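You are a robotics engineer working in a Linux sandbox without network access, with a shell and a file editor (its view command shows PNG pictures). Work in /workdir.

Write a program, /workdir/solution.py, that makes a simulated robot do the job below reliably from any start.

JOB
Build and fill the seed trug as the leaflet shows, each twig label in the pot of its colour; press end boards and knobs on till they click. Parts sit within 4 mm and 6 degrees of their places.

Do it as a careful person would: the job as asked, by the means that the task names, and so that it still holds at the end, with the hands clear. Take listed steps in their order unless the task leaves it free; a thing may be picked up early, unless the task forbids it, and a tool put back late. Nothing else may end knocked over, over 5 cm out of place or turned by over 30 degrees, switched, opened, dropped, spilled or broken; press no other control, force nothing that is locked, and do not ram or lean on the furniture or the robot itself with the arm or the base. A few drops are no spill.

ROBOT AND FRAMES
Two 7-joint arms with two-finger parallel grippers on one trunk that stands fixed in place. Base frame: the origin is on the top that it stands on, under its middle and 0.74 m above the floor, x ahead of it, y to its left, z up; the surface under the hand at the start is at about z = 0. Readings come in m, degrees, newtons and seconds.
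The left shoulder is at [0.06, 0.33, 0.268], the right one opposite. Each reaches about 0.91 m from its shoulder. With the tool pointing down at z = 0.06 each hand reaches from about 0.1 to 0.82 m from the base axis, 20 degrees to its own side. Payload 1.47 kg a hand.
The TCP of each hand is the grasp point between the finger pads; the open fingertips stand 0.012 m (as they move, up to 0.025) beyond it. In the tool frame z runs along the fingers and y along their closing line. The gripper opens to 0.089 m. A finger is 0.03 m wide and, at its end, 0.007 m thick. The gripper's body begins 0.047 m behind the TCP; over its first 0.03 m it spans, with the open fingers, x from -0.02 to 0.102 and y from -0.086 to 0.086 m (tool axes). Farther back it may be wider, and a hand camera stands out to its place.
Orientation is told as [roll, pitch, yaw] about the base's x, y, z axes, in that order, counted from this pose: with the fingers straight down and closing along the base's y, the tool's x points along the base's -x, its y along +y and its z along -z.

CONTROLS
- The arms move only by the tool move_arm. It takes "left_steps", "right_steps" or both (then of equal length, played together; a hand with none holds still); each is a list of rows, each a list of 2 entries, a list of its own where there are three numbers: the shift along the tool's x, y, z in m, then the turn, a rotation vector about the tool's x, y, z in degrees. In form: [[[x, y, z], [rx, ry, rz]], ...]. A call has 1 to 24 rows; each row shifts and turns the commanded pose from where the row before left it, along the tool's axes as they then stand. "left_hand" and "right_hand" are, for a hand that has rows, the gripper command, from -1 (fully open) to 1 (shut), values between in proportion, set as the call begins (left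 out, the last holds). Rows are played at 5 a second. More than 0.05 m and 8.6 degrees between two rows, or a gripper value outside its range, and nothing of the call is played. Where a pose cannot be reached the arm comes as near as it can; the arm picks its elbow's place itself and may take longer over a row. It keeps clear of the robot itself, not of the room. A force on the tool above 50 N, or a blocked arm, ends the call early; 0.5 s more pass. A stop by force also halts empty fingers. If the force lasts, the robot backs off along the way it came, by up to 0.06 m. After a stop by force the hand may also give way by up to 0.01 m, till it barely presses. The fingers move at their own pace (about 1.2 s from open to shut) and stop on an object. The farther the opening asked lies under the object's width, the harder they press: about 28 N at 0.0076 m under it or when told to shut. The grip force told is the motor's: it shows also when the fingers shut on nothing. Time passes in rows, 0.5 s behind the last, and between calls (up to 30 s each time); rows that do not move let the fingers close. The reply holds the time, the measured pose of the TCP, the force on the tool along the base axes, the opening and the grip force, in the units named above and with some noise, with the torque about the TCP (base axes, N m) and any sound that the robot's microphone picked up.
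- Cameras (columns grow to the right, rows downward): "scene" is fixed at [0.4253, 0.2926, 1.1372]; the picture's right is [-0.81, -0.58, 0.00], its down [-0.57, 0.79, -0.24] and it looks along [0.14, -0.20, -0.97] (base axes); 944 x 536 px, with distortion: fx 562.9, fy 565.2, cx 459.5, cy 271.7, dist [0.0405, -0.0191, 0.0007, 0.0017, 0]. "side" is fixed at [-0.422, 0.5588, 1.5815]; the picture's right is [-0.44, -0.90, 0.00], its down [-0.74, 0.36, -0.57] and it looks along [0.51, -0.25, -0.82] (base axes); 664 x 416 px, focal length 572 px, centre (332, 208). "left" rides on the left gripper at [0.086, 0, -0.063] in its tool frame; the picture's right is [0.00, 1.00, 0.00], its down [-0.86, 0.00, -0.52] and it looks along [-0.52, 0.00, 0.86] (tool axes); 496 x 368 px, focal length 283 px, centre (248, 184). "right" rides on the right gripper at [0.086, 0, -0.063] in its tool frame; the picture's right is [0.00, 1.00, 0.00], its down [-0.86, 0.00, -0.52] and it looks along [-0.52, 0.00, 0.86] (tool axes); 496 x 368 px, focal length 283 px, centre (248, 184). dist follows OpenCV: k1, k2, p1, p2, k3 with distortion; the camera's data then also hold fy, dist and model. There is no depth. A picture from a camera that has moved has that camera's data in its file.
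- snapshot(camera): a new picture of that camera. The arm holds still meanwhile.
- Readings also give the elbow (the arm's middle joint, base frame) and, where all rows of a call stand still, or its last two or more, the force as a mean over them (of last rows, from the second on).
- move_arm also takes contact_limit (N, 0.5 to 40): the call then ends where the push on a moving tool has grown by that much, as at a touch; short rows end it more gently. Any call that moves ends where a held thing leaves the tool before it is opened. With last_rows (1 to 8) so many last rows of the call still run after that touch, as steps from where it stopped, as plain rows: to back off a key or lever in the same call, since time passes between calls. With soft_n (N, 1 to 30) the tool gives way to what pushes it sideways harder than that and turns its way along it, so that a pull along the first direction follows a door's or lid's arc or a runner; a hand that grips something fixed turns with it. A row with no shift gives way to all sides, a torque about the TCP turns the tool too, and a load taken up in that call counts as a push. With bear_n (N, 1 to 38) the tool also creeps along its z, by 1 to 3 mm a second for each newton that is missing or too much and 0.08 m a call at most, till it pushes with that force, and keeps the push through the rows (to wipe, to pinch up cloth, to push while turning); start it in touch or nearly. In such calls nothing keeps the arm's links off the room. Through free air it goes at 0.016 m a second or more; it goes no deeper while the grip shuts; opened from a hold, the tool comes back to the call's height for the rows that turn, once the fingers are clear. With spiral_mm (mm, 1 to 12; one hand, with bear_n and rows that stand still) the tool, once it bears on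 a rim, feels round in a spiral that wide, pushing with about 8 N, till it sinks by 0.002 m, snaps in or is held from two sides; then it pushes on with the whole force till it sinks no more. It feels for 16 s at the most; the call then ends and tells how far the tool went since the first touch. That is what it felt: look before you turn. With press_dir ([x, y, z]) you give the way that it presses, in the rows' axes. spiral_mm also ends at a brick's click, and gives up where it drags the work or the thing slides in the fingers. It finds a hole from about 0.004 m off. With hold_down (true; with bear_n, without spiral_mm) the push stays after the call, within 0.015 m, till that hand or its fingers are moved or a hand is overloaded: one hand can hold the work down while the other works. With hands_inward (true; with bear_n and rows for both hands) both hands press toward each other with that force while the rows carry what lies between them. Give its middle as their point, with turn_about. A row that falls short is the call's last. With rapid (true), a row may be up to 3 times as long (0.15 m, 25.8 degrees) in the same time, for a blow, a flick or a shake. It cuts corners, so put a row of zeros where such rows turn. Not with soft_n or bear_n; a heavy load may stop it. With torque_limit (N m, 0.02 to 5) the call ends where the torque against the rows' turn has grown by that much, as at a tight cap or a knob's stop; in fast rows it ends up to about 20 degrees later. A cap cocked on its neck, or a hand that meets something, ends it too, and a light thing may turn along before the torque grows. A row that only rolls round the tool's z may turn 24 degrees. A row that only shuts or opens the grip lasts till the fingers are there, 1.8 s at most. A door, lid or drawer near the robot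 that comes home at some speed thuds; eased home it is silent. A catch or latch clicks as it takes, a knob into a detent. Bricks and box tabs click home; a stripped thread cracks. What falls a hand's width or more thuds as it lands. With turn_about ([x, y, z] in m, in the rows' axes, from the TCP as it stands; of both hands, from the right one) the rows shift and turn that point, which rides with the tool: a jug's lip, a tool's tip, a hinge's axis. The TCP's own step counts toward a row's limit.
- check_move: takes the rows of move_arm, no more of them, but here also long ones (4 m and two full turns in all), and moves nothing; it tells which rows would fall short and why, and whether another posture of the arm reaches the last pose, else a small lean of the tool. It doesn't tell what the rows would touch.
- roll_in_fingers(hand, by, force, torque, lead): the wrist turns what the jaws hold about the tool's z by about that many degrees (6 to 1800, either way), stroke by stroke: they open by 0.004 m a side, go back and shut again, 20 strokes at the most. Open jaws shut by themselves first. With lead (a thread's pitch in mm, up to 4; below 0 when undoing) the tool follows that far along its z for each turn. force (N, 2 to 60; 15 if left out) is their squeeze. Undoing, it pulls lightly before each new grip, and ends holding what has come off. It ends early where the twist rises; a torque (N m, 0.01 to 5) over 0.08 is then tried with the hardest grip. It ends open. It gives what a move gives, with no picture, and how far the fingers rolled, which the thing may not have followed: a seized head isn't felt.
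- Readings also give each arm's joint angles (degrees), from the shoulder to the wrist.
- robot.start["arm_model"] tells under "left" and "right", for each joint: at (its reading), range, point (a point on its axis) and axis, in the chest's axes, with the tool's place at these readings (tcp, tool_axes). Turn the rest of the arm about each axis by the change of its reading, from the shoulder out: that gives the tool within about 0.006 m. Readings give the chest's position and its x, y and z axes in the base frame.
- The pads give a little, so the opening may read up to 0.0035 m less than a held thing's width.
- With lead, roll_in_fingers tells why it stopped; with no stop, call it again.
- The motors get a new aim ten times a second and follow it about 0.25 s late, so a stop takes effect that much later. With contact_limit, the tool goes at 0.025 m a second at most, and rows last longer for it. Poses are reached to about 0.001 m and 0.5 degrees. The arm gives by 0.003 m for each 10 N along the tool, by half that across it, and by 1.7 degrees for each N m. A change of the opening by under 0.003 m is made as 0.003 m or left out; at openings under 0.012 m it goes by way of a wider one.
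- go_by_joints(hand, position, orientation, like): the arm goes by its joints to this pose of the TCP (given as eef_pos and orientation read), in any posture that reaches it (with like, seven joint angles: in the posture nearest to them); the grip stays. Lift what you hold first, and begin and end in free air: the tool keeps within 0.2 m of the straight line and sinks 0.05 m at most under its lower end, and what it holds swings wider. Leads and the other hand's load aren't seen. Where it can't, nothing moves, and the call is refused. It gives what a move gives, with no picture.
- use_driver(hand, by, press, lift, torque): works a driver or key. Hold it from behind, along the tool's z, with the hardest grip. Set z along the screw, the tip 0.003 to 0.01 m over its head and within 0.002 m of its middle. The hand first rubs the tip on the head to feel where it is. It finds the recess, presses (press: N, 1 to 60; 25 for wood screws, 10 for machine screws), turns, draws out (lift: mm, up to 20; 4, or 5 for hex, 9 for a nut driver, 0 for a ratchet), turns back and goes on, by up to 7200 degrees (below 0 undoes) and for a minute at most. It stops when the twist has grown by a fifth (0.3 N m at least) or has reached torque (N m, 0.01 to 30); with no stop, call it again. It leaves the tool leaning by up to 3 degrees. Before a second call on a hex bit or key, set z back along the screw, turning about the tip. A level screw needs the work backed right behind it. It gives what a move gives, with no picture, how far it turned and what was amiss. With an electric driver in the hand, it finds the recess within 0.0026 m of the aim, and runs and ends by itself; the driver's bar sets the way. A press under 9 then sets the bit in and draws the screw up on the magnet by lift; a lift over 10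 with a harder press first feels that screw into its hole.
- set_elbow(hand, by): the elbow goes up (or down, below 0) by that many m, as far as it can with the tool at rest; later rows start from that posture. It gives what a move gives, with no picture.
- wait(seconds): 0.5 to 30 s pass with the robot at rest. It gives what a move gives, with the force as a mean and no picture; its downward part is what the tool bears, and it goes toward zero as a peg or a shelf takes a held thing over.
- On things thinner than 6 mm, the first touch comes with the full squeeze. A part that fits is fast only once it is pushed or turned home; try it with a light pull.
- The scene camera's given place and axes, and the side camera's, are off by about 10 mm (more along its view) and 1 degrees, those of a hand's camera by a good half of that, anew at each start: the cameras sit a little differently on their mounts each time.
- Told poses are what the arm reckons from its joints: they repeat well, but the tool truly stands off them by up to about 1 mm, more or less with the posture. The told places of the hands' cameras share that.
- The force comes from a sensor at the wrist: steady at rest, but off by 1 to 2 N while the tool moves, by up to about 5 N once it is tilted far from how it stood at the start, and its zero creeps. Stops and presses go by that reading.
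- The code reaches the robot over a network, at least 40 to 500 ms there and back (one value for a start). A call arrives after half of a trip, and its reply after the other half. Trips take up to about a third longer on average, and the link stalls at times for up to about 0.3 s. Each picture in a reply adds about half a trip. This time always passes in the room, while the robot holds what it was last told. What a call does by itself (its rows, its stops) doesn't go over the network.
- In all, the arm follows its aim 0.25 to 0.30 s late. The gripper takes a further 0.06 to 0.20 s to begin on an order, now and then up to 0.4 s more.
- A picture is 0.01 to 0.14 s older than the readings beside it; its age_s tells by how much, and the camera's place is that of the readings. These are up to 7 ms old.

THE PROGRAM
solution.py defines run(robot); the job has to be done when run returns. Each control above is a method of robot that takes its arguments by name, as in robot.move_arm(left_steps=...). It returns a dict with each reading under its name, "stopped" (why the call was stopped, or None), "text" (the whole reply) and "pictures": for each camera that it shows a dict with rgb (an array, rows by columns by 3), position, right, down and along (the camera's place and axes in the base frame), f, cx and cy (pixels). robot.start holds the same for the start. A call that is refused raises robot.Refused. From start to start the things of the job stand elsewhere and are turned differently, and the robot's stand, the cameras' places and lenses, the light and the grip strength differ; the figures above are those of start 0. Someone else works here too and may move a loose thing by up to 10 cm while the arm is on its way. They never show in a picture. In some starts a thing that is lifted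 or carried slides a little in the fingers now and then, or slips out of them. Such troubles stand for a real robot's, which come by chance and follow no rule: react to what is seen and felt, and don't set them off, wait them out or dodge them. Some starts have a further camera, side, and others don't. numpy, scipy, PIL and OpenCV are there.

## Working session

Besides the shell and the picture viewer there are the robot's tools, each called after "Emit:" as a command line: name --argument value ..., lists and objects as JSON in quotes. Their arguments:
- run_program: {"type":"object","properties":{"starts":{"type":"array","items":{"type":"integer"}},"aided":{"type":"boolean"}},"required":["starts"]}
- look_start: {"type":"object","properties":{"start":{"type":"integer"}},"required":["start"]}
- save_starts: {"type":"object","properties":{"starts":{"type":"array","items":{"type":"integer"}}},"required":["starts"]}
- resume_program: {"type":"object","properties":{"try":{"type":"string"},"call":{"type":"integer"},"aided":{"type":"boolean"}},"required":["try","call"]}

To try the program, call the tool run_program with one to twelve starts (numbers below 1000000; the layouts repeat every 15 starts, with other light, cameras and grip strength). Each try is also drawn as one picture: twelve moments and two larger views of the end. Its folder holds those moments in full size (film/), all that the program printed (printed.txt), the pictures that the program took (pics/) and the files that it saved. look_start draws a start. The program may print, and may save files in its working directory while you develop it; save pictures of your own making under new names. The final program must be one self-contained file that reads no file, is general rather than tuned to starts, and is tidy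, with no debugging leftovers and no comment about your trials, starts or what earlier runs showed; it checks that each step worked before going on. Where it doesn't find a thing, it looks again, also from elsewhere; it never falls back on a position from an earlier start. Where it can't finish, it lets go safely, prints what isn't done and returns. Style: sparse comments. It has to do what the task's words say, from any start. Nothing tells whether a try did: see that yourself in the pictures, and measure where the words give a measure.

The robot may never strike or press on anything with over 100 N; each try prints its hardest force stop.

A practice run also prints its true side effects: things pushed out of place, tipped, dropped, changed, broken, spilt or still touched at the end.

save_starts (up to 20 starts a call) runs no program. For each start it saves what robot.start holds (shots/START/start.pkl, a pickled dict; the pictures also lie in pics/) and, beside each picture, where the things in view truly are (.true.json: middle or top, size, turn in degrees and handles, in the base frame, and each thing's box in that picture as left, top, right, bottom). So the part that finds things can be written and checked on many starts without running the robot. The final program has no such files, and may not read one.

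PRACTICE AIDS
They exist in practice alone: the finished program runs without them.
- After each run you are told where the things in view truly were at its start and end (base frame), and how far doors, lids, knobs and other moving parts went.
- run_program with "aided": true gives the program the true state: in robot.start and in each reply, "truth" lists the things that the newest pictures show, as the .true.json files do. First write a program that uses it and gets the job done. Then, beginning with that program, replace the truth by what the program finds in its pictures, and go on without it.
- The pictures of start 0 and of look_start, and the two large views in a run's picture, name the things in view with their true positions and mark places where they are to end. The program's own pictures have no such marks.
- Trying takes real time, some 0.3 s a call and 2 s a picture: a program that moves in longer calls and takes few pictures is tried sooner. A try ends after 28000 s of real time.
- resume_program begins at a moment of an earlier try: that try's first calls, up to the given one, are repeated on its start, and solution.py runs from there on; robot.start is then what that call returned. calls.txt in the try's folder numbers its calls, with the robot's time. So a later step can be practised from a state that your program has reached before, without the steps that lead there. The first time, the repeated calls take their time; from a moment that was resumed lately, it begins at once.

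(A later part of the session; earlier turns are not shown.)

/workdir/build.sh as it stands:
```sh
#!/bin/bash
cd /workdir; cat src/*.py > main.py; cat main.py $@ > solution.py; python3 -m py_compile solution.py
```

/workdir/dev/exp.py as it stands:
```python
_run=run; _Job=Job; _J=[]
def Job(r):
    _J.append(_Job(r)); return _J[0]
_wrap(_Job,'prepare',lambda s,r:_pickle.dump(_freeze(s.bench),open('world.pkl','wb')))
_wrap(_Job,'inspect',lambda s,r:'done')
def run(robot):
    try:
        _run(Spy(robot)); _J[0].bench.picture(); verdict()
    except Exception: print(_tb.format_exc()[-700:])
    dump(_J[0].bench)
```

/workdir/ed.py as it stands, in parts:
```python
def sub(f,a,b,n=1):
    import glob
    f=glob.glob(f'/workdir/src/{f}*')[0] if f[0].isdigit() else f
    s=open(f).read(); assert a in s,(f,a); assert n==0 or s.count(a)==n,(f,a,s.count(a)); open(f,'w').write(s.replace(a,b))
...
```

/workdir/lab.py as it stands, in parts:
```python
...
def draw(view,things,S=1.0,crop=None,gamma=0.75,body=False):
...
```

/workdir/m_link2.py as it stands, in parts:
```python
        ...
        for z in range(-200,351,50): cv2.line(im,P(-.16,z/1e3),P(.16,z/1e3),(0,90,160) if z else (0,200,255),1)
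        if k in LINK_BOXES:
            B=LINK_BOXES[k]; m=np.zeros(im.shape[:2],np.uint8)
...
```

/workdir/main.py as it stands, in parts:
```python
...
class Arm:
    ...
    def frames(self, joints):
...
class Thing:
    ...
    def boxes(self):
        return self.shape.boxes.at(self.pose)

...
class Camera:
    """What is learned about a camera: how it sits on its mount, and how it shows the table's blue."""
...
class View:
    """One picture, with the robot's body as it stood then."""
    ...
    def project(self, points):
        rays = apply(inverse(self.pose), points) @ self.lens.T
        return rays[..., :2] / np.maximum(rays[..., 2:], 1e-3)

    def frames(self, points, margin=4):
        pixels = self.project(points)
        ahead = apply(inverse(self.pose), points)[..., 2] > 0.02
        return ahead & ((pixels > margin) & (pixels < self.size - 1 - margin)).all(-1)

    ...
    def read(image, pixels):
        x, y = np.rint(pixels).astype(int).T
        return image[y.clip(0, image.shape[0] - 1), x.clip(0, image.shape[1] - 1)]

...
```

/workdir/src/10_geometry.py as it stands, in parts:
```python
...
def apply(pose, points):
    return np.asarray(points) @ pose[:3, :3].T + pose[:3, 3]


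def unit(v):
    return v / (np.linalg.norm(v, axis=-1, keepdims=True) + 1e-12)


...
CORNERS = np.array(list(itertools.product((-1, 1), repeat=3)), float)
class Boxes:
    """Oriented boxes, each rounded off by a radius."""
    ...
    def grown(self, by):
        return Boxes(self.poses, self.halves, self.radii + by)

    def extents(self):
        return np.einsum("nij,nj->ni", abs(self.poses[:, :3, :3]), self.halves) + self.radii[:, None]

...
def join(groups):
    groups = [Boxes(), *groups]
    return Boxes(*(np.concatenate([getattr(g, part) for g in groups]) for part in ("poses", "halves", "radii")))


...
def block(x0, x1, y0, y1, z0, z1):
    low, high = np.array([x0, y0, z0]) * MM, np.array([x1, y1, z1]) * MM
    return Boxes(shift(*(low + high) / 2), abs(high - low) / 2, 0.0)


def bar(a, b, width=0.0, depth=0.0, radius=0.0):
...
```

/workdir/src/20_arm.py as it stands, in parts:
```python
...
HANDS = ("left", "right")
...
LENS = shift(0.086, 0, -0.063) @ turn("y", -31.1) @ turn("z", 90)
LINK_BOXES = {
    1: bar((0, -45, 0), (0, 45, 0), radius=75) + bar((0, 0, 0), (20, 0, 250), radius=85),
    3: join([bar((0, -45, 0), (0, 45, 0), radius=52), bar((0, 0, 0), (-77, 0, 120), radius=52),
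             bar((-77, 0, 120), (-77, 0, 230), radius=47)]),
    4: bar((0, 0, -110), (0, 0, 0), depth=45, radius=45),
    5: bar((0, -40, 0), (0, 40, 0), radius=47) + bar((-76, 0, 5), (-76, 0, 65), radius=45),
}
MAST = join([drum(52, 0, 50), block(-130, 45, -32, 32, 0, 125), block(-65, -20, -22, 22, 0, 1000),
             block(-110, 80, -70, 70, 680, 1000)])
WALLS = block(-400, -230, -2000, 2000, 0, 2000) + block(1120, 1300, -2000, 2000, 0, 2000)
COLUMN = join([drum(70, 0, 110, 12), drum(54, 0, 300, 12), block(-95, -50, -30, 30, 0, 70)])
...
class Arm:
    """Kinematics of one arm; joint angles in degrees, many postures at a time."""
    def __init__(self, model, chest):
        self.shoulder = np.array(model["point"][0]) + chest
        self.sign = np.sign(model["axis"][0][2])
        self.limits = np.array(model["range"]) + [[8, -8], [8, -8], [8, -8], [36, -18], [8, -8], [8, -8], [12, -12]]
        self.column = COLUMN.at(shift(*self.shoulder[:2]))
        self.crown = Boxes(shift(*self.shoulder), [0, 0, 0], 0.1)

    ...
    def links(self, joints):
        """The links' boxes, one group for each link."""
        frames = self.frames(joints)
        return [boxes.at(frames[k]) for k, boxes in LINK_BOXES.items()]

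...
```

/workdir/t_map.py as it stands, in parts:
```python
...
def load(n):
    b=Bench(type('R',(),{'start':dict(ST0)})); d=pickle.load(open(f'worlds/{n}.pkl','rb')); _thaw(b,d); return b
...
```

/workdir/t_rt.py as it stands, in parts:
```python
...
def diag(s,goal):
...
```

```bash
cd /workdir && cat src/70_grips.py; cat src/30_shapes.py
```

```text
# ---------------------------------------------------------------- choosing a grip

HEIGHTS = np.array([0, 0.008, 0.02, 0.035, 0.05, 0.07, 0.095, 0.125, 0.16, 0.2, 0.25])
TILTS = (0, 10, -10, 20, -20, 30, -30, 40, -40, 50, -50, 60, -60)


class Grasp:
    """A way to hold a part: the tool's pose in the part's frame, and the openings (given in mm) round it.

    With a lean the tool comes a little askew, and the part rights itself between the pads as they shut.
    """

    def __init__(self, point, pad, width, tilt, cost=0.0, yaw=0.0, spare=16.0, lean=0.0):
        self.width, self.wide, self.loose = width * MM, (width + spare) * MM, (width + 9) * MM
        tips = flat(*np.multiply(point, MM), yaw) @ FINGERS_DOWN @ turn("y", tilt) @ shift(z=pad * MM)
        back = shift(z=-tip_reach(self.width))
        self.pose = tips @ back
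        self.entry = raised(tips, (self.wide / 2 + 0.002) * abs(np.sin(np.radians(lean)))) @ turn("x", lean) @ back
        self.cost = cost + abs(tilt) / 20 + abs(lean) / 2


def off_table(height, pad, tilt):
    return max(height, 1.8 + pad * np.cos(np.radians(tilt)) + 15.3 * abs(np.sin(np.radians(tilt))))


def from_the_side(z, height, width, yaw=0.0, spare=16.0):
    """Grasps for a part that lies on its side with its axis this high, to be stood up with a level tool."""
    return [Grasp((0, 0, z), min(6, height - 1.5 - 15.3 * np.sin(np.radians(slant))), width, side * (90 - slant),
                  slant / 8, yaw, spare) for slant in (0, 10, 18) for side in (1, -1)]


PLATE_WEBS = ((0, 0, 0, 29, 0), (66, 0, 0, 29, 1.5), (-66, 0, 0, 29, 1.5),
              *[(x, y, 90, 25, 1.5) for x in (33, -33) for y in (35, -35)])
PLATE_DIPS = (*[(tilt, z, 0) for tilt in (0, 8, 15, 20) for z in (-4, -1.5)], (30, 0.4, 5.5), (40, 2.6, 9.3),
              (0, 1, 0), (10, 3.6, 0), (20, 6.1, 5), (30, 8.6, 7))
GRASPS = {
    END: [Grasp((0, 0, z), 10, 10, tilt, (z - 87) / 20) for z in (87, 93, 99) for tilt in TILTS[:9]]
    + from_the_side(130, 5, 8, 90),
    SLAT: [Grasp((x, 0, 34 - pad), pad, 8, tilt, abs(x) / 30 + (9 - pad) / 2)
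           for x in range(-96, 97, 12) for pad in (9, 5) for tilt in TILTS[:9] if not tilt or not x % 24],
    PLATE: [Grasp(apply(flat(x, y, z, yaw), (-lead * side, 0, 0)), 0, width, tilt * side, cost + (z + 4) / 3, yaw, 34)
            for x, y, yaw, width, cost in PLATE_WEBS for tilt, z, lead in PLATE_DIPS for side in {1, -1 if tilt else 1}],
    HANDLE: [Grasp((x, 0, off_table(0, 5, tilt)), 5, 22, tilt, abs(x) / 30, spare=20 - abs(lean) * 0.7, lean=lean)
             for x in (0, 25, -25, 50, -50, 75, -75, 95, -95) for tilt in TILTS[:9]
             for lean in (0, 7, -7, 11, -11, 15, -15) if abs(tilt) < 15 or not lean],
    POT: [Grasp((0, 0, 43), 6, 46.5, tilt, (16 - spare) / 4, spare=spare) for tilt in TILTS for spare in (16, 9)],
    LABEL: [Grasp((0, 0, 78), 9, 9, tilt, spare=15) for tilt in TILTS] + from_the_side(69, 4.5, 9),
    KNOB: [Grasp((0, 0, off_table(10, 6, tilt)), 6, 19.5, tilt, (20 - spare) / 8, spare=spare)
           for tilt in TILTS for spare in (20, 9)] + from_the_side(18, 9.7, 19.5),
}
PUSHES = {shape: [Grasp((0, 0, top), 0, 0, tilt, spare=0) for tilt in (0, 7, -7, 14, -14, 21, -21)]
          for shape, top in ((END, 136), (KNOB, 22))}
GRASPS = {shape: sorted(grasps, key=lambda grasp: grasp.cost) for shape, grasps in GRASPS.items()}
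RISE = {END: 0.095, SLAT: 0.07, PLATE: 0.07, HANDLE: 0.05, POT: 0.07, LABEL: 0.07, KNOB: 0.05}


class Stand:
    """A tool pose at which a part is taken or left, with the pose straight above it from which the tool comes."""

    def __init__(self, part, tools, postures, cost):
        self.part, self.cost = part, cost
        self.tool, self.above, self.joints, self.joints_above = tools[0], tools[-1], postures[0], postures[-1]
        self.rise = self.above[2, 3] - self.tool[2, 3]


class Access:
    """The stands from which the hands can take a thing at a pose, or leave it there."""

    def __init__(self, thing, pose, obstacles, taking=False, grace=0.0, flipped=False):
        self.thing, self.shape, self.taking, self.grace, self.flipped = thing, thing.shape, taking, grace, flipped
        self.obstacles = obstacles.grown(-grace)
        self.poses = np.array([pose @ turn("z", yaw) for yaw in range(0, 360, thing.shape.repeat or 4)])
        self.stands = functools.cache(lambda hand, grasp: list(self.search(hand, grasp)))

    def open_to(self, hands):
        return any(self.stands(hand, grasp) for grasp in GRASPS[self.shape] for hand in hands)

    def search(self, hand, grasp):
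        entry, opening = (grasp.entry, grasp.wide) if self.taking else (grasp.pose, grasp.loose)
        opened, carried = hand_boxes(opening), self.shape.boxes.at(inverse(entry))
        fingers, other = opened + finger_boxes(grasp.width), hand.other.body(hand.other.parked).grown(-self.grace)
        poses = self.poses[room(fingers, self.poses @ entry, Boxes()) > 0.0005 - self.grace]
        poses = poses[gaps_at(fingers, poses @ entry, self.obstacles, 0.002) > 0.0012]
        if not len(poses):
            return
        postures, fine = hand.arm.solve(poses @ entry, hand.arm.flipped_guess(poses @ entry) if self.flipped else None)
        fine = np.flatnonzero(fine & (hand.robot_room(postures, opened, other) > 0.008))
        for k in fine[::len(fine) // 20 + 1]:
            column = np.array([raised(poses[k] @ entry, height) for height in HEIGHTS])
            gap = gaps_at(fingers, column, self.obstacles, 0.015)
            joints, fine = hand.arm.solve(column, postures[k] if self.flipped else None)
            elbow_room = np.minimum(hand.robot_room(joints, opened, other), hand.arm_room(joints, self.obstacles))
            fine &= (gap > 0.0012) & (elbow_room > 0.008) & (abs(joints[:, 6] - joints[0, 6]) < 90)
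            clear = np.minimum(gap, room(carried, column, self.obstacles, 0.015)).clip(None, 0.012)
            clear *= (HEIGHTS >= RISE[self.shape]) & np.logical_and.accumulate(fine)
            way = slice(clear.argmax() + 1)
            tight = (3 * ramp(gap[way].min(), 0.007, 0.001) + 2 * ramp(clear.max(), 0.012, 0.006)
                     + 3 * ramp(elbow_room[way].min(), 0.025, 0.008))
            strain = (ramp(joints[way, 3].min(), 60, 25) + 2 * ramp(joints[way, 3].max(), 150, 165)
                      + ramp(abs(joints[0, 6]), 130, 210))
            dislike = hand.dislike(joints[way][-1])
            if clear.max() > 0.006 and dislike < 12:
                yield Stand(poses[k], column[way], joints[way], tight + strain + dislike)


class Plan:
    def __init__(self, thing, hand, grasp, take, leave):
        self.thing, self.hand, self.grasp, self.take = thing, hand, grasp, take
        turning = abs(take.joints - leave.joints).max() + abs(take.joints - hand.joints).max()
        self.cost = grasp.cost + take.cost + leave.cost + turning / 400


def cheapest(options):
    return min(filter(None, options), key=lambda option: option.cost, default=None)


def best_plan(hands, source, target):
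    """The best hand and grasp to bring a thing from one pose to another, or None."""
    best = None
    for grasp in GRASPS[source.shape]:
        if best and grasp.cost > best.cost - 0.4:
            break
        best = cheapest([best] + [Plan(source.thing, hand, grasp, take, leave) for hand in hands
                                  for take in source.stands(hand, grasp) for leave in target.stands(hand, grasp)])
    return best


# ---------------------------------------------------------------- the shapes of the parts

PAINTS = {"red": (1.3, -0.3), "yellow": (0.38, -1.4), "blue": (-0.35, 0.37),
          "purple": (0.62, 0.65), "white": (0.21, -0.22), "green": (-0.55, -0.75)}
SURFACES = ("none", "any", "paint", "wood", "pale", "sage", "dark", "ruddy", "soil", "print", *PAINTS)
EDGE = np.dtype([("point", float, 3), ("along", float, 3), ("out", float, 3), ("faces", float, (2, 3)),
                 ("surface", int), ("sharp", bool), ("depth", float)])


def edge(a, b, faces, surface, depth, sharp=True, spacing=7.0):
    """Samples of the edge from a to b, where two faces with these normals meet."""
    a, b = np.array(a, float), np.array(b, float)
    count = int(np.ceil(np.linalg.norm(b - a) / spacing))
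    samples = np.zeros(count, EDGE)
    samples["point"] = (a + (b - a) * (np.arange(count)[:, None] + 0.5) / count) * MM
    samples["along"], samples["faces"], samples["sharp"] = unit(b - a), unit(np.array(faces, float)), sharp
    samples["surface"], samples["depth"] = SURFACES.index(surface), depth * MM
    samples["out"] = unit(samples["faces"].sum(1))
    return samples


def placed(edges, pose):
    edges = edges.copy()
    edges["point"] = apply(pose, edges["point"])
    for direction in ("along", "out", "faces"):
        edges[direction] = edges[direction] @ pose[:3, :3].T
    return edges


def prism(outline, z0, z1, surface, depth, corners=True):
    """Edges of a prism whose outline runs anticlockwise, or clockwise round a hole."""
    points = np.c_[outline, np.zeros(len(outline))]
    ends = np.roll(points, -1, 0)
    sides = np.cross(ends - points, UP)
    edges = []
    for k, (a, b) in enumerate(zip(points, ends)):
        edges += [edge(a + z * UP, b + z * UP, (face, sides[k]), surface, depth) for z, face in ((z0, -UP), (z1, UP))]
        if corners:
            edges.append(edge(a + z0 * UP, a + z1 * UP, (sides[k - 1], sides[k]), surface, depth))
    return np.concatenate(edges)


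def upright(half_outline, thickness, surface, depth):
    """Edges of a board that stands along x, from the right half of its outline."""
    outline = half_outline + [(-x, z) for x, z in reversed(half_outline)]
    return placed(prism(outline, -thickness / 2, thickness / 2, surface, depth), turn("x", 90))


def oblong(x0, x1, y0, y1):
    return [(x0, y0), (x1, y0), (x1, y1), (x0, y1)]


def lathe(profile, surface, depth, sides=24):
    """Edges of a turned shape; the profile of (radius, height) runs with the material on its left."""
    profile = np.array([(r, 0, z) for r, z in profile], float)
    normals = unit(np.cross([0, 1, 0], np.diff(profile, axis=0)))
    facet = [turn("z", side * 180 / sides)[:3, :3] for side in (-1, 1)]
    edges = []
    for k, normal in enumerate(normals):
        if abs(normal[0]) > 0.3 and np.linalg.norm(profile[k + 1] - profile[k]) > 3:
            edges.append(edge(profile[k], profile[k + 1], [f @ normal for f in facet], surface, depth, False, 4.0))
        if k:
            edges.append(edge(profile[k] - [0, 1, 0], profile[k] + [0, 1, 0], normals[k - 1:k + 1], surface, depth,
                              normals[k - 1] @ normal < 0.5))
    return np.concatenate([placed(np.concatenate(edges), turn("z", 360 * k / sides)) for k in range(sides)])


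def hole(x, y, radius, z0, z1, surface, depth, sides):
    profile = [(radius + 1, z1), (radius, z1), (radius, z0), (radius + 1, z0)]
    edges = lathe(profile, surface, depth, sides)
    return placed(edges[edges["sharp"]], shift(x * MM, y * MM))


def band(radius, z, out, surface):
    """The line round a stick at which a colour ends, going up (1) or down (-1)."""
    line = edge((radius, -1, z), (radius, 1, z), [(1, 0, 0), (0, 0, 0)], surface, 4, False)
    line["out"] = out * UP
    return np.concatenate([placed(line, turn("z", yaw)) for yaw in range(0, 360, 18)])


def both(edges):
    return np.concatenate([edges, placed(edges, turn("z", 180))])


def twice(boxes):
    return boxes.at([np.eye(4), turn("z", 180)])


class Shape:
    """What a part looks like and what room it takes; the origin lies under its middle."""

    def __init__(self, name, edges, boxes, heart, repeat=180, solid=None):
        self.name, self.boxes, self.repeat = name, boxes, repeat
        self.solid = boxes if solid is None else solid
        self.heart, self.heart_surface = np.array(heart[0]) * MM, SURFACES.index(heart[1])
        edges = np.concatenate(edges)
        beside = Boxes([shift(*p) for p in edges["point"] + 0.7 * MM * edges["out"]],
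                       np.zeros((len(edges), 3)), np.zeros(len(edges)))
        self.edges = np.random.default_rng(0).permutation(edges[beside.gaps(self.solid, MM) > 0])
        self.radius = np.hypot(*self.edges["point"][:, :2].T).max()


POT_PLACES = {"red": (-66, 35), "yellow": (0, 35), "blue": (66, 35),
              "purple": (-66, -35), "white": (0, -35), "green": (66, -35)}

FLOOR = Shape(
    "floor",
    [prism(oblong(-125, 125, -84, 84), 0, 14, "wood", 8),
     both(prism(oblong(99.7, 110.3, -30.5, 30.5)[::-1], 0, 14, "none", 2, corners=False)),
     both(prism(oblong(89.3, 97.5, -57.7, 57.7), 14, 32, "none", 3))],
    block(-125, 125, -84, 84, 0, 14) + twice(block(89.3, 97.5, -57.7, 57.7, 14, 32)), ((0, 0, 14), "wood"))

END_BOXES = join([block(-82, 82, -5, 5, 0, 15.5), block(-65.5, 65.5, -5, 5, 15.5, 36), block(-16, 16, -5, 5, 36, 112),
                  twice(block(74.8, 82, -5, 5, 15.5, 38)), block(-30, 30, -5, 5, -13, 0),
                  twice(block(-32, 0, -5, 5, 0, 90.7).at(shift(0.0655, 0, 0.036) @ turn("y", -33.08)))])
END = Shape(
    "end board",
    [upright([(82, 0), (82, 38), (76.3, 38), (74.8, 33), (74.8, 15.5), (65.5, 15.5), (65.5, 36), (16, 112)],
             10, "sage", 4),
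     prism(oblong(-30, 30, -5, 5), -13, 0, "none", 3), lathe([(4, 113), (4, 133), (3, 134.5), (0, 134.5)], "none", 2, 16)],
    END_BOXES + drum(4, 112, 134, 4), ((0, 0, 50), "sage"), solid=END_BOXES + drum(2.7, 112, 133, 4))

SLAT = Shape(
    "slat", [upright([(98, 0), (99.4, 4), (99.4, 14), (110.6, 14), (110.6, 4), (112, 0), (123, 0), (123, 34)],
                     8, "pale", 3.5)],
    join([block(-123, 123, -4, 4, 14, 34), block(-99.4, 99.4, -4, 4, 0, 14), twice(block(110.7, 123, -4, 4, 0, 14))]),
    ((0, 0, 30), "pale"))

PLATE = Shape(
    "pot plate",
    [prism(oblong(-99, 99, -65, 65), 0, 6, "wood", 5)] + [hole(x, y, 20.5, 0, 6, "wood", 4, 20)
                                                         for x, y in POT_PLACES.values()],
    join([block(-99, 99, -14.5, 14.5, 0, 6), twice(block(-99, 99, 55.5, 65, 0, 6)),
          twice(block(86.5, 99, -65, 65, 0, 6)), twice(block(20.5, 45.5, -65, 65, 0, 6))]), ((0, 0, 6), "wood"))

HANDLE = Shape(
    "handle", [prism(oblong(-122, 122, -11, 11), 0, 12, "wood", 7), both(hole(105, 0, 4.6, 0, 12, "none", 2, 12))],
    block(-122, 122, -11, 11, 0, 12), ((0, 0, 8), "wood"))

POT = Shape(
    "pot",
    [lathe([(0, 0), (15, 0), (16.9, 9)], "any", 6), lathe([(16.9, 9), (21.6, 32)], "paint", 6),
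     lathe([(21.6, 32), (23.1, 33.5), (23.3, 44.5), (22.4, 45.8), (21.2, 46.2)], "paint", 2),
     lathe([(21.2, 46.2), (20.5, 45.6), (20.45, 43)], "none", 1),
     lathe([(20, 45), (20, 46.2), (0, 46.2)], "soil", 5)],
    drum(23.3, 32, 46.5, 12) + drum(21.6, 16, 32) + drum(18.3, 0, 16), ((0, 0, 42), "soil"), 0,
    drum(21, 32, 41) + drum(16, 16, 32) + drum(13.5, 0, 16))

LABEL = Shape(
    "label",
    [lathe([(0, 0), (3.5, 0), (4.5, 2), (4.5, 42)], "dark", 3.5, 16), lathe([(4.5, 42), (4.5, 71)], "wood", 3.5, 16),
     lathe([(4.5, 71), (4.5, 86.5), (3.3, 88), (0, 88)], "paint", 3.5, 16),
     band(4.5, 42, 1, "dark"), band(4.5, 71, -1, "paint")],
    drum(4.5, 0, 88, 4), ((0, 0, 57), "any"), 0, drum(3, 0, 87, 4))

KNOB = Shape(
    "knob", [lathe([(0, 0), (9, 0), (9.7, 1.5), (9.7, 14.5), (8.6, 17), (6, 19), (0, 20)], "ruddy", 5)],
    drum(10, 0, 20), ((0, 0, 12), "ruddy"), 0, drum(8, 1, 16))

END_RACK = Shape("end rack", [prism(oblong(-60, 60, -48, 48), 0, 18, "dark", 6)],
                 block(-60, 60, -48, 48, 0, 18), ((0, 0, 18), "dark"))
RIDGES = ((13, 21), (31, 39))
SLAT_RACK = Shape(
    "slat rack", [prism(oblong(-50, 50, -41, 41), 0, 12, "dark", 5),
                  *[both(prism(oblong(-50, 50, *y), 12, 23, "none", 4)) for y in RIDGES]],
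    block(-50, 50, -41, 41, 0, 23), ((0, 0, 12), "dark"),
    solid=join([block(-50, 50, -41, 41, 0, 12), *[twice(block(-50, 50, *y, 12, 23)) for y in RIDGES]]))
HOLDER = Shape("label holder", [prism(oblong(-118, 118, -17, 17), 0, 26, "dark", 7)],
               block(-118, 118, -17, 17, 0, 26), ((0, 0, 20), "any"))

LEAFLET_FACE = shift(0, -0.09, 0.006) @ turn("x", 58)
LEAFLET = Shape(
    "leaflet", [placed(prism(oblong(-212, 212, 0, 296), -2, 0, "pale", 7), LEAFLET_FACE)],
    block(-215, 215, -6, 310, -8, 1).at(LEAFLET_FACE) + block(-195, 195, 50, 108, 0, 220), ((0, -11, 131), "print"), 360,
    block(-212, 212, 0, 296, -2, 0).at(LEAFLET_FACE))

STOCK = {END_RACK: [(END, shift(0, y, 0.018)) for y in (-0.027, 0.027)],
         SLAT_RACK: [(SLAT, shift(0, y, 0.012)) for y in (-0.026, 0.026)],
         HOLDER: [(LABEL, shift(0.04 * k - 0.1, 0, 0.005)) for k in range(6)]}
PLATE_STAND = 0.009
RESTS = {POT: [np.eye(4), shift(z=0.0146) @ turn("y", 76), shift(z=0.0465) @ turn("y", 180)],
         KNOB: [np.eye(4), shift(z=0.0097) @ turn("y", 90), shift(z=0.02) @ turn("y", 180)],
         LABEL: [shift(z=0.0045) @ turn("y", 90)],
         END: [shift(z=0.005) @ turn("x", 90)],
         SLAT: [np.eye(4), shift(z=0.004) @ turn("x", 90), shift(z=0.034) @ turn("x", 180)],
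         HANDLE: [np.eye(4), shift(z=0.011) @ turn("x", 90)],
         PLATE: [np.eye(4), shift(z=PLATE_STAND)]}
PAINTED = {shape: np.array([apply(turn("z", yaw), (r * MM, 0, z * MM)) for yaw in range(0, 360, 15)])
           for shape, r, z in ((POT, 21.8, 45), (LABEL, 1.5, 83))}


class Thing:
    """A part where it is believed to be, with the things that rest in it."""

    def __init__(self, shape, pose, carrier=None):
        self.shape, self.pose, self.carrier, self.load = shape, pose, None, []
        self.colour, self.tints, self.seen_from = "", [], np.inf
        self.rest_on(carrier)

    def __str__(self):
        return f"{self.colour} {self.shape.name}".strip()

    def rest_on(self, carrier):
        if self.carrier:
            self.carrier.load.remove(self)
        self.carrier = carrier
        if carrier:
            carrier.load.append(self)

    def with_load(self):
        return [self] + [thing for part in self.load for thing in part.with_load()]

    def move(self, pose):
        change = pose @ inverse(self.pose)
        for thing in self.with_load():
            thing.pose = change @ thing.pose

    def edges(self):
        edges = self.shape.edges.copy()
        edges["surface"][edges["surface"] == SURFACES.index("paint")] = SURFACES.index(self.colour or "any")
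        return edges

    def whole(self):
        """Its shape in its colour, together with what rests in it."""
        if not self.load or self.shape is HOLDER:
            shape = copy.copy(self.shape)
            shape.edges = self.edges()
            return shape
        parts = [(part.shape, inverse(self.pose) @ part.pose) for part in self.with_load()]
        return Shape(self.shape.name, [placed(shape.edges, pose) for shape, pose in parts],
                     join(shape.boxes.at(pose) for shape, pose in parts), ((0, 0, 25), "any"),
                     solid=join(shape.solid.at(pose) for shape, pose in parts))

    def boxes(self):
        return self.shape.boxes.at(self.pose)

    def solid(self):
        return self.shape.solid.at(self.pose)
```

```bash
cd /workdir && cat src/80_job.py
```

```text
# ---------------------------------------------------------------- the job

GATES = {END: [0.019], SLAT: [0.042], PLATE: [0.125, 0.026], POT: [0.032], LABEL: [0.043], HANDLE: [0.028],
         KNOB: [0.016]}
SEATED = {END: 0.004, SLAT: 0.003, PLATE: 0.003, POT: 0.004, LABEL: 0.008, HANDLE: 0.003, KNOB: 0.005}


class Awkward(Trouble):
    """A part cannot be put in as it is held."""


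class Place:
    """Where a part is to go: a seat in the frame of what will carry it, or a pose on the table."""

    def __init__(self, shape, carrier, seat, colour=""):
        self.shape, self.carrier, self.seat, self.colour = shape, carrier, seat, colour
        self.gates = GATES[shape] if carrier else [0.015]
        self.thing = None
        self.loose = bool(carrier) and carrier.shape is FLOOR and shape in PUSHES

    def __str__(self):
        return f"{self.colour} {self.shape.name}".strip()

    @property
    def pose(self):
        return self.carrier.pose @ self.seat if self.carrier else self.seat

    def fits(self, thing):
        pose = nearest_turn(self.pose, thing.shape, thing.pose)
        off = np.linalg.norm(apply(pose, thing.shape.heart) - apply(thing.pose, thing.shape.heart))
        leeway = 1.6 if thing.shape is LABEL else 1.0
        return off < 0.0035 * leeway and angle_between(pose, thing.pose) < 5 * leeway


def leaflet_steps(floor, pots):
    return [*[Place(END, floor, flat(x, 0, 0.014, 90)) for x in (-0.105, 0.105)],
            *[Place(SLAT, floor, shift(0, y, 0.0155)) for y in (0.0702, -0.0702)],
            Place(PLATE, floor, shift(z=0.032)),
            *[Place(POT, floor, shift(x * MM, y * MM, 0.014), colour) for colour, (x, y) in POT_PLACES.items()],
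            *[Place(LABEL, pots[colour], shift(z=0.012), colour) for colour in POT_PLACES],
            Place(HANDLE, floor, shift(z=0.126)),
            *[Place(KNOB, floor, shift(x, 0, 0.138)) for x in (-0.105, 0.105)]]


class Job:
    def __init__(self, robot):
        self.bench = Bench(robot)
        self.steps = []

    def prepare(self):
        """Surveys the table; the trug's back is the side that faces the leaflet, or away from the robot."""
        bench = self.bench
        bench.survey()
        floor = bench.all_of(FLOOR)[0]
        back = bench.all_of(LEAFLET)[0].pose[:3, 1] + [1, 0, 0]
        if floor.pose[:3, 1] @ back < 0:
            floor.move(floor.pose @ turn("z", 180))
        self.steps = leaflet_steps(floor, {pot.colour: pot for pot in bench.all_of(POT)})

    # ------------------------------------------------------------ planning

    def resting_places(self, thing, *further):
        """Places at which a part can be put down for a while, the handiest first."""
        bench, shape = self.bench, thing.shape
        yield from (Place(shape, rack, seat) for rack, seat in bench.free_seats(shape))
        for hand in bench.hands:
            if not hand.held:
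                hand.park()
        spots, bare = bench.picture().bare_table()
        obstacles = join([bench.obstacles(thing), MAST, *[hand.arm.column for hand in bench.hands]])
        for rest in [rest for rest in RESTS[shape] if shape is not PLATE or not rest[2, 3]] + list(further):
            yaws = range(0, 360, 30) if shape.repeat or lean_of(rest) > 1 else [0]
            poses = np.array([flat(*spot, yaw) @ rest for spot in spots[bare > 0.035][::23] for yaw in yaws])
            points = shape.edges["point"][:60] @ poses[:, :3, :3].transpose(0, 2, 1) + poses[:, None, :3, 3]
            cells = np.rint((points[..., :2] - spots[0, :2]) / 0.005).astype(int) @ [1, len(np.unique(spots[:, 0]))]
            margin = bare[cells.clip(0, len(bare) - 1)].min(1)
            poses, margin = poses[margin > 0.015], margin[margin > 0.015]
            reach = np.min([np.linalg.norm(poses[:, :2, 3] - hand.arm.shoulder[:2], axis=1) for hand in bench.hands], 0)
            costs = (abs(reach - 0.5) + 0.2 * np.linalg.norm(poses[:, :3, 3] - thing.pose[:3, 3], axis=1)
                     - 3 * np.minimum(margin, 0.06) + 0.05 * CHANCE.random(len(poses)))
            for pose in poses[np.argsort(costs)[:60]]:
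                if gaps_at(shape.boxes, pose, obstacles, 0.02)[0] > 0.012:
                    yield Place(shape, None, pose)

    def access(self, thing, pose=None):
        """How a thing can be left at a pose, or taken where it is."""
        obstacles = self.bench.obstacles(thing)
        if pose is not None:
            return Access(thing, pose, obstacles)
        access = Access(thing, thing.pose, obstacles, True)
        return access if access.open_to(self.bench.hands) else Access(thing, thing.pose, obstacles, True, flipped=True)

    def stopover(self, source, target):
        """A plan that brings a thing to where it is handier for the target, or more upright; and that place."""
        hands, thing = self.bench.hands, source.thing
        if source.open_to(hands):
            for stop in self.resting_places(thing):
                plan = best_plan(hands, source, self.access(thing, stop.pose))
                if plan and (lean_of(thing.pose) - 45 > lean_of(stop.pose) > 45
                             or best_plan(hands, Access(thing, stop.pose, target.obstacles, True), target)):
                    return plan, stop
        return None

    def plan_for(self, things, place):
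        """The best plan to bring one of the things to the place, or else to a stopover; and where it leads."""
        pairs = [(self.access(thing), self.access(thing, place.pose)) for thing in things]
        plan = cheapest(best_plan(self.bench.hands, *pair) for pair in pairs)
        move = (plan, place) if plan else next(filter(None, (self.stopover(*pair) for pair in pairs)), None)
        if not move:
            raise Trouble(f"no way to take the {place}")
        return move

    def stand_for(self, hand, place):
        """Where the hand has to be to leave its part at the place as it holds it now, broadside to the other hand."""
        def cost(stand):
            broadside = abs(stand.tool[:2, 1] @ unit((hand.other.arm.shoulder * [0, 1, 0] - stand.tool[:3, 3] / 2)[:2]))
            return stand.cost + abs(stand.joints - hand.joints).max() / 400 - 0.8 * broadside

        for grace in (0.0, 0.002):
            access = Access(hand.held, place.pose, self.bench.obstacles(hand.held), grace=grace)
            stands = access.stands(hand, hand.grasp_as_held())
            if stands:
                return min(stands, key=cost)
        return None

    # ------------------------------------------------------------ taking

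    def confirm(self, hand, thing):
        """Makes sure by the hand's own camera that the thing is where the hand is heading."""
        bench, believed = self.bench, thing.pose
        view, whole = bench.picture(hand), thing.carrier or thing
        if whole not in bench.notice([view]):
            bench.lose(whole)
        elif not bench.place_by_sight(thing, [view], NUDGED):
            bench.lose(thing)
        if bench.lost or apart(thing.pose, believed) > 0.006:
            raise Trouble(f"the {thing} is not where it was")

    def reach_down(self, hand, thing, grasp, stand):
        """Comes down on a thing, with a look from above and another from just over it; returns the tool's goal."""
        def goal():
            return nearest_turn(thing.pose, thing.shape, stand.part) @ grasp.entry

        hand.set_opening(grasp.wide)
        hand.approach(stand)
        self.confirm(hand, thing)
        top = thing.boxes().corners()[..., 2].max()
        over = np.clip(top + 0.008 - finger_boxes(grasp.wide).at(goal()).bottom().min(), 0.008, stand.rise * 0.8)
        way = straight(hand.pose, raised(goal(), stand.rise * 0.9), 0.01)
        touched = hand.follow(way + straight(way[-1], raised(goal(), over), 0.005), contact_limit=4)
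        if not touched:
            self.confirm(hand, thing)
            way = straight(hand.pose, raised(goal(), over * 0.8), 0.005)
            touched = hand.follow(way + straight(way[-1], goal(), 0.003), contact_limit=3)
        if not hand.is_at(goal(), 0.002 if touched else 0.005):
            hand.failed.append(stand.joints_above)
            raise Trouble(f"the fingers did not get to the {thing}")
        return goal()

    def pick(self, plan):
        hand, thing, grasp = plan.hand, plan.thing, plan.grasp
        hand.arrive(self.reach_down(hand, thing, grasp, plan.take), 0.0013)
        hand.set_opening(0.0)
        if abs(hand.opening - grasp.width + MM) > 0.004:
            hand.set_opening(grasp.wide)
            self.bench.lose(thing)
            raise Trouble(f"the fingers missed the {thing}")
        thing.move(nearest_turn(thing.pose, thing.shape, plan.take.part))
        hand.take(thing, grasp)
        hand.withdraw()
        self.sight_held(hand)

    # ------------------------------------------------------------ putting

    def post_watcher(self, hand, place, stand):
        """Brings the other hand's camera to where it sees the held part go in; returns the hands that see it."""
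        thing, bench = hand.held, self.bench
        poses = [raised(stand.part, height) for height in place.gates]
        points = np.concatenate([apply(pose, thing.shape.edges["point"][:60]) for pose in poses])
        others = hand.body() + hand.body(stand.joints)

        def broadside(lenses):
            sight = unit(lenses[:, :3, 3] - points.mean(0))
            return 0.25 + abs(sight @ stand.tool[:3, 1])

        watcher = bench.go_to_look(bench.viewpoints(hand.other, points, (0.17, 0.22, 0.28, 0.36), (20, 32, 45, 58),
                                                    broadside, others, [thing]))
        return [watcher, hand] if watcher else [hand]

    def sight_held(self, hand, eyes=None, carrier=None):
        """Measures how the part sits in the fingers, and where it is against what is to carry it."""
        thing, bench = hand.held, self.bench
        views = [bench.picture(one) for one in eyes or [hand]]
        if carrier and carrier not in bench.notice(views):
            bench.lose(carrier)
            raise Trouble(f"the {carrier} is not where it was")
        hand.sight_load(views)
        if carrier:
            fit(views, {thing: hand.grip_slack(), carrier: NUDGED}, bench.things, (2.5, 1.5), axes={thing: hand.pose})
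            hand.grip = inverse(hand.pose) @ thing.pose
        return views

    def tool_for(self, hand, place, height=0.0):
        thing = hand.held
        return nearest_turn(raised(place.pose, height), thing.shape, thing.pose) @ inverse(hand.grip)

    def line_up(self, hand, place, gate, eyes):
        """Brings the held part by sight to a height right over its seat."""
        for _ in range(4):
            self.sight_held(hand, eyes, place.carrier)
            goal = self.tool_for(hand, place, gate)
            aside = np.linalg.norm((goal - hand.pose)[:2, 3]) + angle_between(hand.pose, goal) / 600
            off = np.hypot(aside, (goal - hand.pose)[2, 3])
            if aside > 0.012:
                raise Trouble(f"the {hand.held} is no longer over its place")
            if off > 0.0012:
                level = raised(goal, max(hand.pose[2, 3] - goal[2, 3], 0) * 0.8)
                way = straight(hand.pose, level, 0.005) if off > 0.01 else [hand.pose]
                hand.follow(way + straight(way[-1], goal, 0.005), contact_limit=6)
            if off < 0.004:
                break

    def height(self, hand, place):
        return hand.held.pose[2, 3] - place.pose[2, 3]

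    def lower(self, hand, place, height, enough):
        """Lowers the held part to a height over its seat, feeling round for the way in if it catches."""
        for catches in range(3):
            step = 0.002 if self.height(hand, place) - height < 0.05 else 0.004
            goal = raised(hand.pose, height - self.height(hand, place)) if catches else self.tool_for(hand, place, height)
            hand.glide(goal, step, contact_limit=5)
            if self.height(hand, place) > enough and catches < 2:
                hand.bear(9, spiral=3 * catches)
            if self.height(hand, place) <= enough:
                return True
        return False

    def insert(self, hand, place, eyes):
        gates = place.gates
        stages = [(gate, below, below + 0.004) for gate, below in zip(gates, gates[1:])]
        stages.append((gates[-1], -0.003, SEATED[place.shape]))
        for _ in range(3):
            for gate, below, enough in stages:
                if self.height(hand, place) > gate - 0.004:
                    self.line_up(hand, place, gate, eyes)
                if not self.lower(hand, place, below, enough):
                    break
            else:
                return
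            hand.glide(raised(hand.pose, gate + 0.002 - self.height(hand, place)), 0.005)
        raise Awkward(f"the {hand.held} does not go in")

    def press(self, hand, forces):
        """Bears down ever harder till there is a click."""
        clicks = self.bench.clicks
        for force in forces:
            if self.bench.clicks == clicks:
                hand.bear(force)

    def check(self, place, views):
        """Looks whether a part that was let go sits in its place, from further sides while there is doubt."""
        bench, thing = self.bench, place.thing
        slack = {thing: SETTLED, **({place.carrier: NUDGED} if place.carrier else {})}
        for heights, enough in ((None, 0.45), ((30, 45), 0.4), ((60, 75), 0.3)):
            if heights:
                with contextlib.suppress(Barred):
                    views = [*views, bench.look_at(outline_points(thing), (0.2, 0.26, 0.34), heights, but=[thing])]
            thing.move(nearest_turn(place.pose, thing.shape, thing.pose))
            fit(views, slack, bench.things, (6, 4, 2.5, 1.5))
            shows = support(views, [thing], bench.things)[0] > enough
            if shows and place.fits(thing):
                return thing.move(nearest_turn(place.pose, thing.shape, thing.pose))
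        place.thing = None
        if not shows:
            bench.lose(thing)
        raise Trouble(f"the {thing} does not sit right")

    def put(self, hand, place):
        thing, bench = hand.held, self.bench
        stand = self.stand_for(hand, place)
        if not stand:
            raise Awkward(f"the {thing} cannot be put in as it is held")
        hand.approach(stand)
        eyes = self.post_watcher(hand, place, stand)
        clicks = bench.clicks
        self.insert(hand, place, eyes)
        if place.loose:
            self.press(hand, (12, 17, 21, 25) if bench.clicks == clicks else ())
            place.loose = bench.clicks == clicks
        hand.held, place.thing = None, thing
        thing.rest_on(place.carrier)
        thing.move(nearest_turn(place.pose, thing.shape, thing.pose))
        hand.set_opening(hand.grasp.loose)
        hand.withdraw()
        self.check(place, [bench.picture(one) for one in eyes])

    def set_down(self, hand):
        """Puts the held part down anywhere, at worst just as it hangs in the fingers."""
        lowest = (hand.held.boxes() + finger_boxes(hand.grasp.loose).at(hand.pose)).bottom().min()
        for place in self.resting_places(hand.held, shift(*-hand.held.pose[:2, 3], 0.002 - lowest) @ hand.held.pose):
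            if self.stand_for(hand, place):
                return self.put(hand, place)
        raise Trouble(f"no place to put the {hand.held} down")

    def push_home(self, place):
        """Presses on a part's top with shut fingers till it clicks."""
        bench, thing = self.bench, place.thing
        access = self.access(thing)
        plan = cheapest(Plan(thing, hand, push, stand, stand) for hand in bench.hands for push in PUSHES[thing.shape]
                        for stand in access.stands(hand, push))
        if not plan:
            raise Trouble(f"no way to press the {thing}")
        hand, clicks = plan.hand, bench.clicks
        hand.set_opening(0.0)
        hand.approach(plan.take)
        hand.glide(raised(plan.take.tool, 0.008), 0.005, contact_limit=5)
        hand.glide(raised(plan.take.tool, -0.006), 0.002, contact_limit=5)
        self.press(hand, (14, 20, 26, 32, 38))
        place.loose = bench.clicks == clicks
        hand.withdraw()
        if place.loose:
            raise Trouble(f"the {thing} did not click")

    # ------------------------------------------------------------ the steps

    def recover(self, place):
        """Gets the hands into the clear and finds what has gone astray."""
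        for hand in self.bench.hands:
            hand.withdraw()
        for thing in list(self.bench.lost):
            self.bench.locate(thing, [(place.carrier, place.seat)] * (thing.shape is place.shape))

    def advance(self, place, things):
        """Makes the next move toward having a part fast in its place."""
        holder = next((hand for hand in self.bench.hands if hand.held), None)
        if place.thing:
            self.push_home(place)
        elif holder:
            try:
                self.put(holder, place)
            except Awkward as trouble:
                print(f"{place}: {trouble}")
                self.set_down(holder)
        elif any(map(place.fits, things)):
            place.thing = next(filter(place.fits, things))
            place.thing.rest_on(place.carrier)
        else:
            plan, stop = self.plan_for(things, place)
            self.pick(plan)
            if stop is not place:
                self.put(plan.hand, stop)

    def parts_for(self, place):
        done = [step.thing for step in self.steps]
        return [thing for thing in self.bench.things + self.bench.lost
                if thing.shape is place.shape and thing.colour == place.colour and thing not in done]

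    def mount(self, place, things):
        """Gets one of the things into the place, whatever goes wrong on the way."""
        for _ in range(16):
            try:
                self.recover(place)
                self.advance(place, things)
            except Trouble as trouble:
                print(f"{place}: {trouble}")
            if place.thing and not place.loose:
                return
        raise Trouble(f"gave up on the {place}")

    def fetch_early(self):
        """Brings nearer what could not be reached past the half-built trug."""
        bench = self.bench
        for k, place in enumerate(self.steps):
            gone = [thing for step in self.steps[:k + 1] for thing in bench.all_of(step.shape)]
            later = join([bench.obstacles(*gone), *[step.shape.boxes.at(step.pose) for step in self.steps[:k]]])
            for thing in self.parts_for(place):
                if not Access(thing, thing.pose, later, True).open_to(bench.hands):
                    move = self.stopover(self.access(thing), Access(thing, place.pose, later))
                    if move:
                        self.mount(move[1], [thing])

    def inspect(self):
        """Looks the finished trug over from two sides."""
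        bench, floor = self.bench, self.bench.all_of(FLOOR)[0]
        points, parts = outline_points(*floor.with_load()), floor.with_load()
        views = [bench.look_at(points, (0.27, 0.34, 0.42), (35, 45, 55), but=parts,
                               merit=lambda lenses: 1.2 + lenses[:, :3, 2] @ floor.pose[:3, 1] * side)
                 for side in (1, -1)]
        bench.notice(views)
        for place in self.steps:
            try:
                self.check(place, views)
            except Trouble as trouble:
                print(f"{place}: {trouble}")

    def undone(self):
        return [place for place in self.steps if not place.thing or place.loose]

    def build(self):
        self.prepare()
        self.fetch_early()
        for _ in range(3):
            for place in self.undone():
                self.mount(place, self.parts_for(place))
            self.inspect()
            if not self.undone():
                break

    def finish(self):
        """Puts down what is still held and takes the hands away."""
        for hand in self.bench.hands:
            with contextlib.suppress(Trouble):
                if hand.held:
                    self.set_down(hand)
        for hand in self.bench.hands * 2:
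            with contextlib.suppress(Trouble):
                hand.park()


def run(robot):
    job = Job(robot)
    try:
        job.build()
    except Trouble as trouble:
        print(f"Stopped: {trouble}.")
    job.finish()
    if not job.steps:
        print("Not done: no part of the trug is built.")
    elif job.undone():
        print("Not done: " + ", ".join(map(str, job.undone())) + ".")
    else:
        print("The trug is built and filled.")
```

```bash
cd /workdir && cat ed.py | head -30; cat > e.py <<'E'
from ed import *
a=open('src/20_arm.py').read(); i=a.index('LINK_BOXES = {'); j=a.index('MAST =')
a=a[:i]+'''LINK_BOXES = {
    1: bar((0, -30, 0), (0, 70, 0), radius=64) + block(0, 0, 0, 65, 0, 110).grown(0.056),
    2: bar((0, 0, -170), (0, 0, -70), radius=52) + bar((0, 0, -90), (52, -20, 0), radius=54),
    3: join([bar((0, -28, 0), (0, 62, 0), radius=55), bar((0, 60, 0), (-77, 60, 80), radius=52),
             bar((0, 0, 0), (-77, 0, 80), radius=50), bar((0, 55, 0), (-77, 0, 190), radius=48),
             block(-77, -77, 0, 50, 80, 125).grown(0.048), bar((-77, 0, 80), (-77, 0, 230), radius=47)]),
    4: block(0, 0, -18, 44, -70, 0).grown(0.045),
    5: block(-76, 0, -12, 12, 0, 0).grown(0.046) + bar((-76, 0, 5), (-76, 0, 65), radius=45),
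}
'''+a[j:]
open('src/20_arm.py','w').write(a)
sub('10','''    def extents(self):''','''    def mirrored(self):
        mirror = np.diag([1, -1, 1, 1])
        return Boxes(mirror @ self.poses @ mirror, self.halves, self.radii)

    def extents(self):''')
sub('20','''        self.crown =''','''        self.parts = {k: boxes if self.shoulder[1] > 0 else boxes.mirrored() for k, boxes in LINK_BOXES.items()}
        self.crown =''')
sub('20','for k, boxes in LINK_BOXES.items()]','for k, boxes in self.parts.items()]')
E
python3 e.py; python3 - <<'E'
import re
a=open('/workdir/src/10_geometry.py').read(); print(a.index('def bar'), 'LINK_BOXES' in a)
E
./build.sh dev/00_log.py dev/exp.py; python3 m_link2.py
cat > m_link3.py <<'E'
from lab import *
def over(im,v,boxes,S,col):
    m=np.zeros(im.shape[:2],np.uint8); d=unit(np.random.default_rng(0).normal(size=(120,3)))
    for pose,half,rad in zip(boxes.poses,boxes.halves,boxes.radii):
        P=(apply(pose,CORNERS*half)[:,None]+d*rad).reshape(-1,3); cv2.fillConvexPoly(m,cv2.convexHull(((v.project(P)+.5)*S).astype(np.int32)),1)
    im[cv2.morphologyEx(m,cv2.MORPH_GRADIENT,np.ones((2,2)))>0]=col
ims=[]
for n in range(15):
    st=pickle.load(open(f'shots/{n}/start.pkl','rb'))
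    if 'side' not in st['pictures']: continue
    v=View(st['pictures']['side'],Camera(),Boxes()); S=1.2; im=draw(v,[],S)
    for h in HANDS:
        arm=Arm(st['arm_model'][h],st['chest position'])
        for L,c in zip(arm.links(st[h+'_joint angles']),[(255,0,0),(0,255,0),(255,255,0),(0,255,255),(255,0,255)]): over(im,v,L,S,c)
    ims.append(im)
ims=ims[:4]
Image.fromarray(np.vstack([np.hstack(ims[:2]),np.hstack(ims[2:4])])).save('v/b.png')
E
python3 m_link3.py
```

```text
def sub(f,a,b,n=1):
    import glob
    f=glob.glob(f'/workdir/src/{f}*')[0] if f[0].isdigit() else f
    s=open(f).read(); assert a in s,(f,a); assert n==0 or s.count(a)==n,(f,a,s.count(a)); open(f,'w').write(s.replace(a,b))
def span(f,a,b,new):
    """replace from the start of a up to the start of b"""
    import glob
    f=glob.glob(f'/workdir/src/{f}*')[0] if f[0].isdigit() else f
    s=open(f).read(); i=s.index(a); j=s.index(b,i+1) if b else len(s); open(f,'w').write(s[:i]+new+s[j:])
5513 False
```

View /workdir/v/b.png

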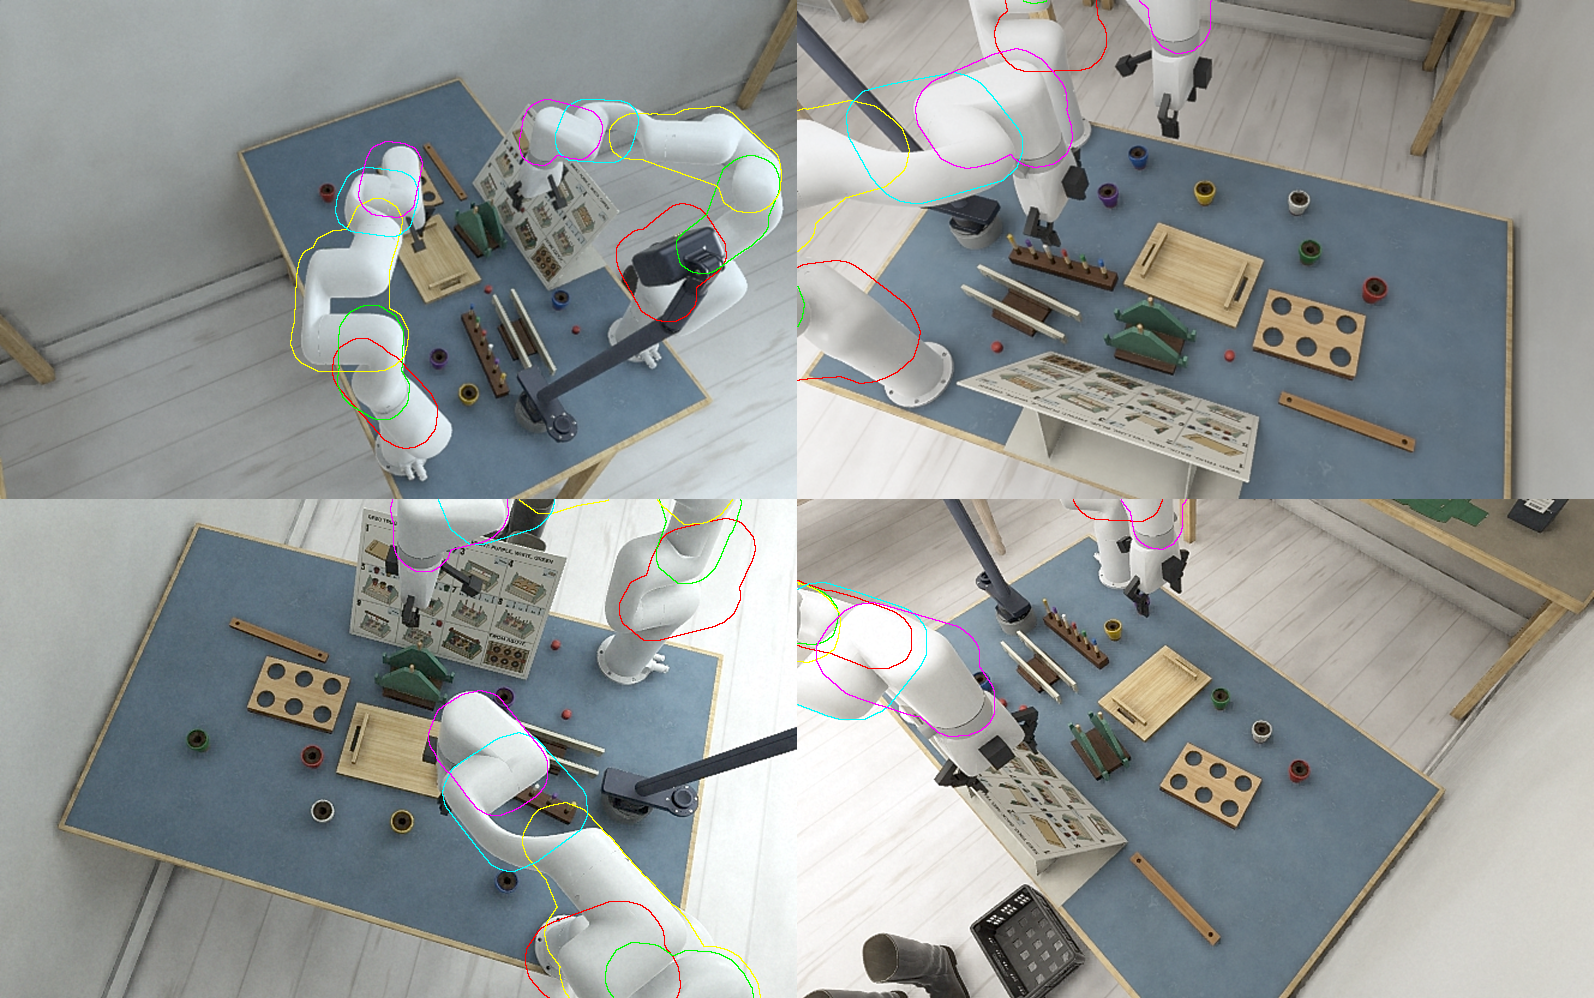

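```bash
cd /workdir && cat > e.py <<'E'
from ed import *
sub('20','bar((0, -30, 0), (0, 70, 0), radius=64) + block(0, 0, 0, 65, 0, 110).grown(0.056)','bar((0, -65, 0), (0, 20, 0), radius=62) + block(0, 0, -65, 0, 0, 110).grown(0.056)')
E
python3 e.py; ./build.sh dev/00_log.py dev/exp.py
cat > m_link4.py <<'E'
exec(open('m_link3.py').read().split('ims=[]')[0])
ims=[]
for f in sorted(glob.glob('shots/*/start.pkl')):
    st=pickle.load(open(f,'rb'))
    if 'side' not in st['pictures']: continue
    v=View(st['pictures']['side'],Camera(),Boxes()); S=1.6; im=draw(v,[],S,gamma=1.5)
    for h in HANDS:
        arm=Arm(st['arm_model'][h],st['chest position']); F=arm.frames(st[h+'_joint angles'])
        for L,c in zip(arm.links(st[h+'_joint angles'])[:2],[(255,0,0),(0,255,0)]): over(im,v,L,S,c)
        P=np.array([apply(F[1][0],(0,0,z)) for z in (0,.1,.25)])
        if v.frames(P).all():
            c=(v.project(P[1:2])[0]*S).astype(int); ims.append(cv2.getRectSubPix(im,(400,400),tuple(map(float,c))))
sys.stdout.write(str(len(ims)))
ims=(ims+[0*ims[0]]*12)[:12]
Image.fromarray(np.vstack([np.hstack(ims[k:k+4]) for k in (0,4,8)])).save('v/b.png')
E
python3 m_link4.py
```

```text
8
```

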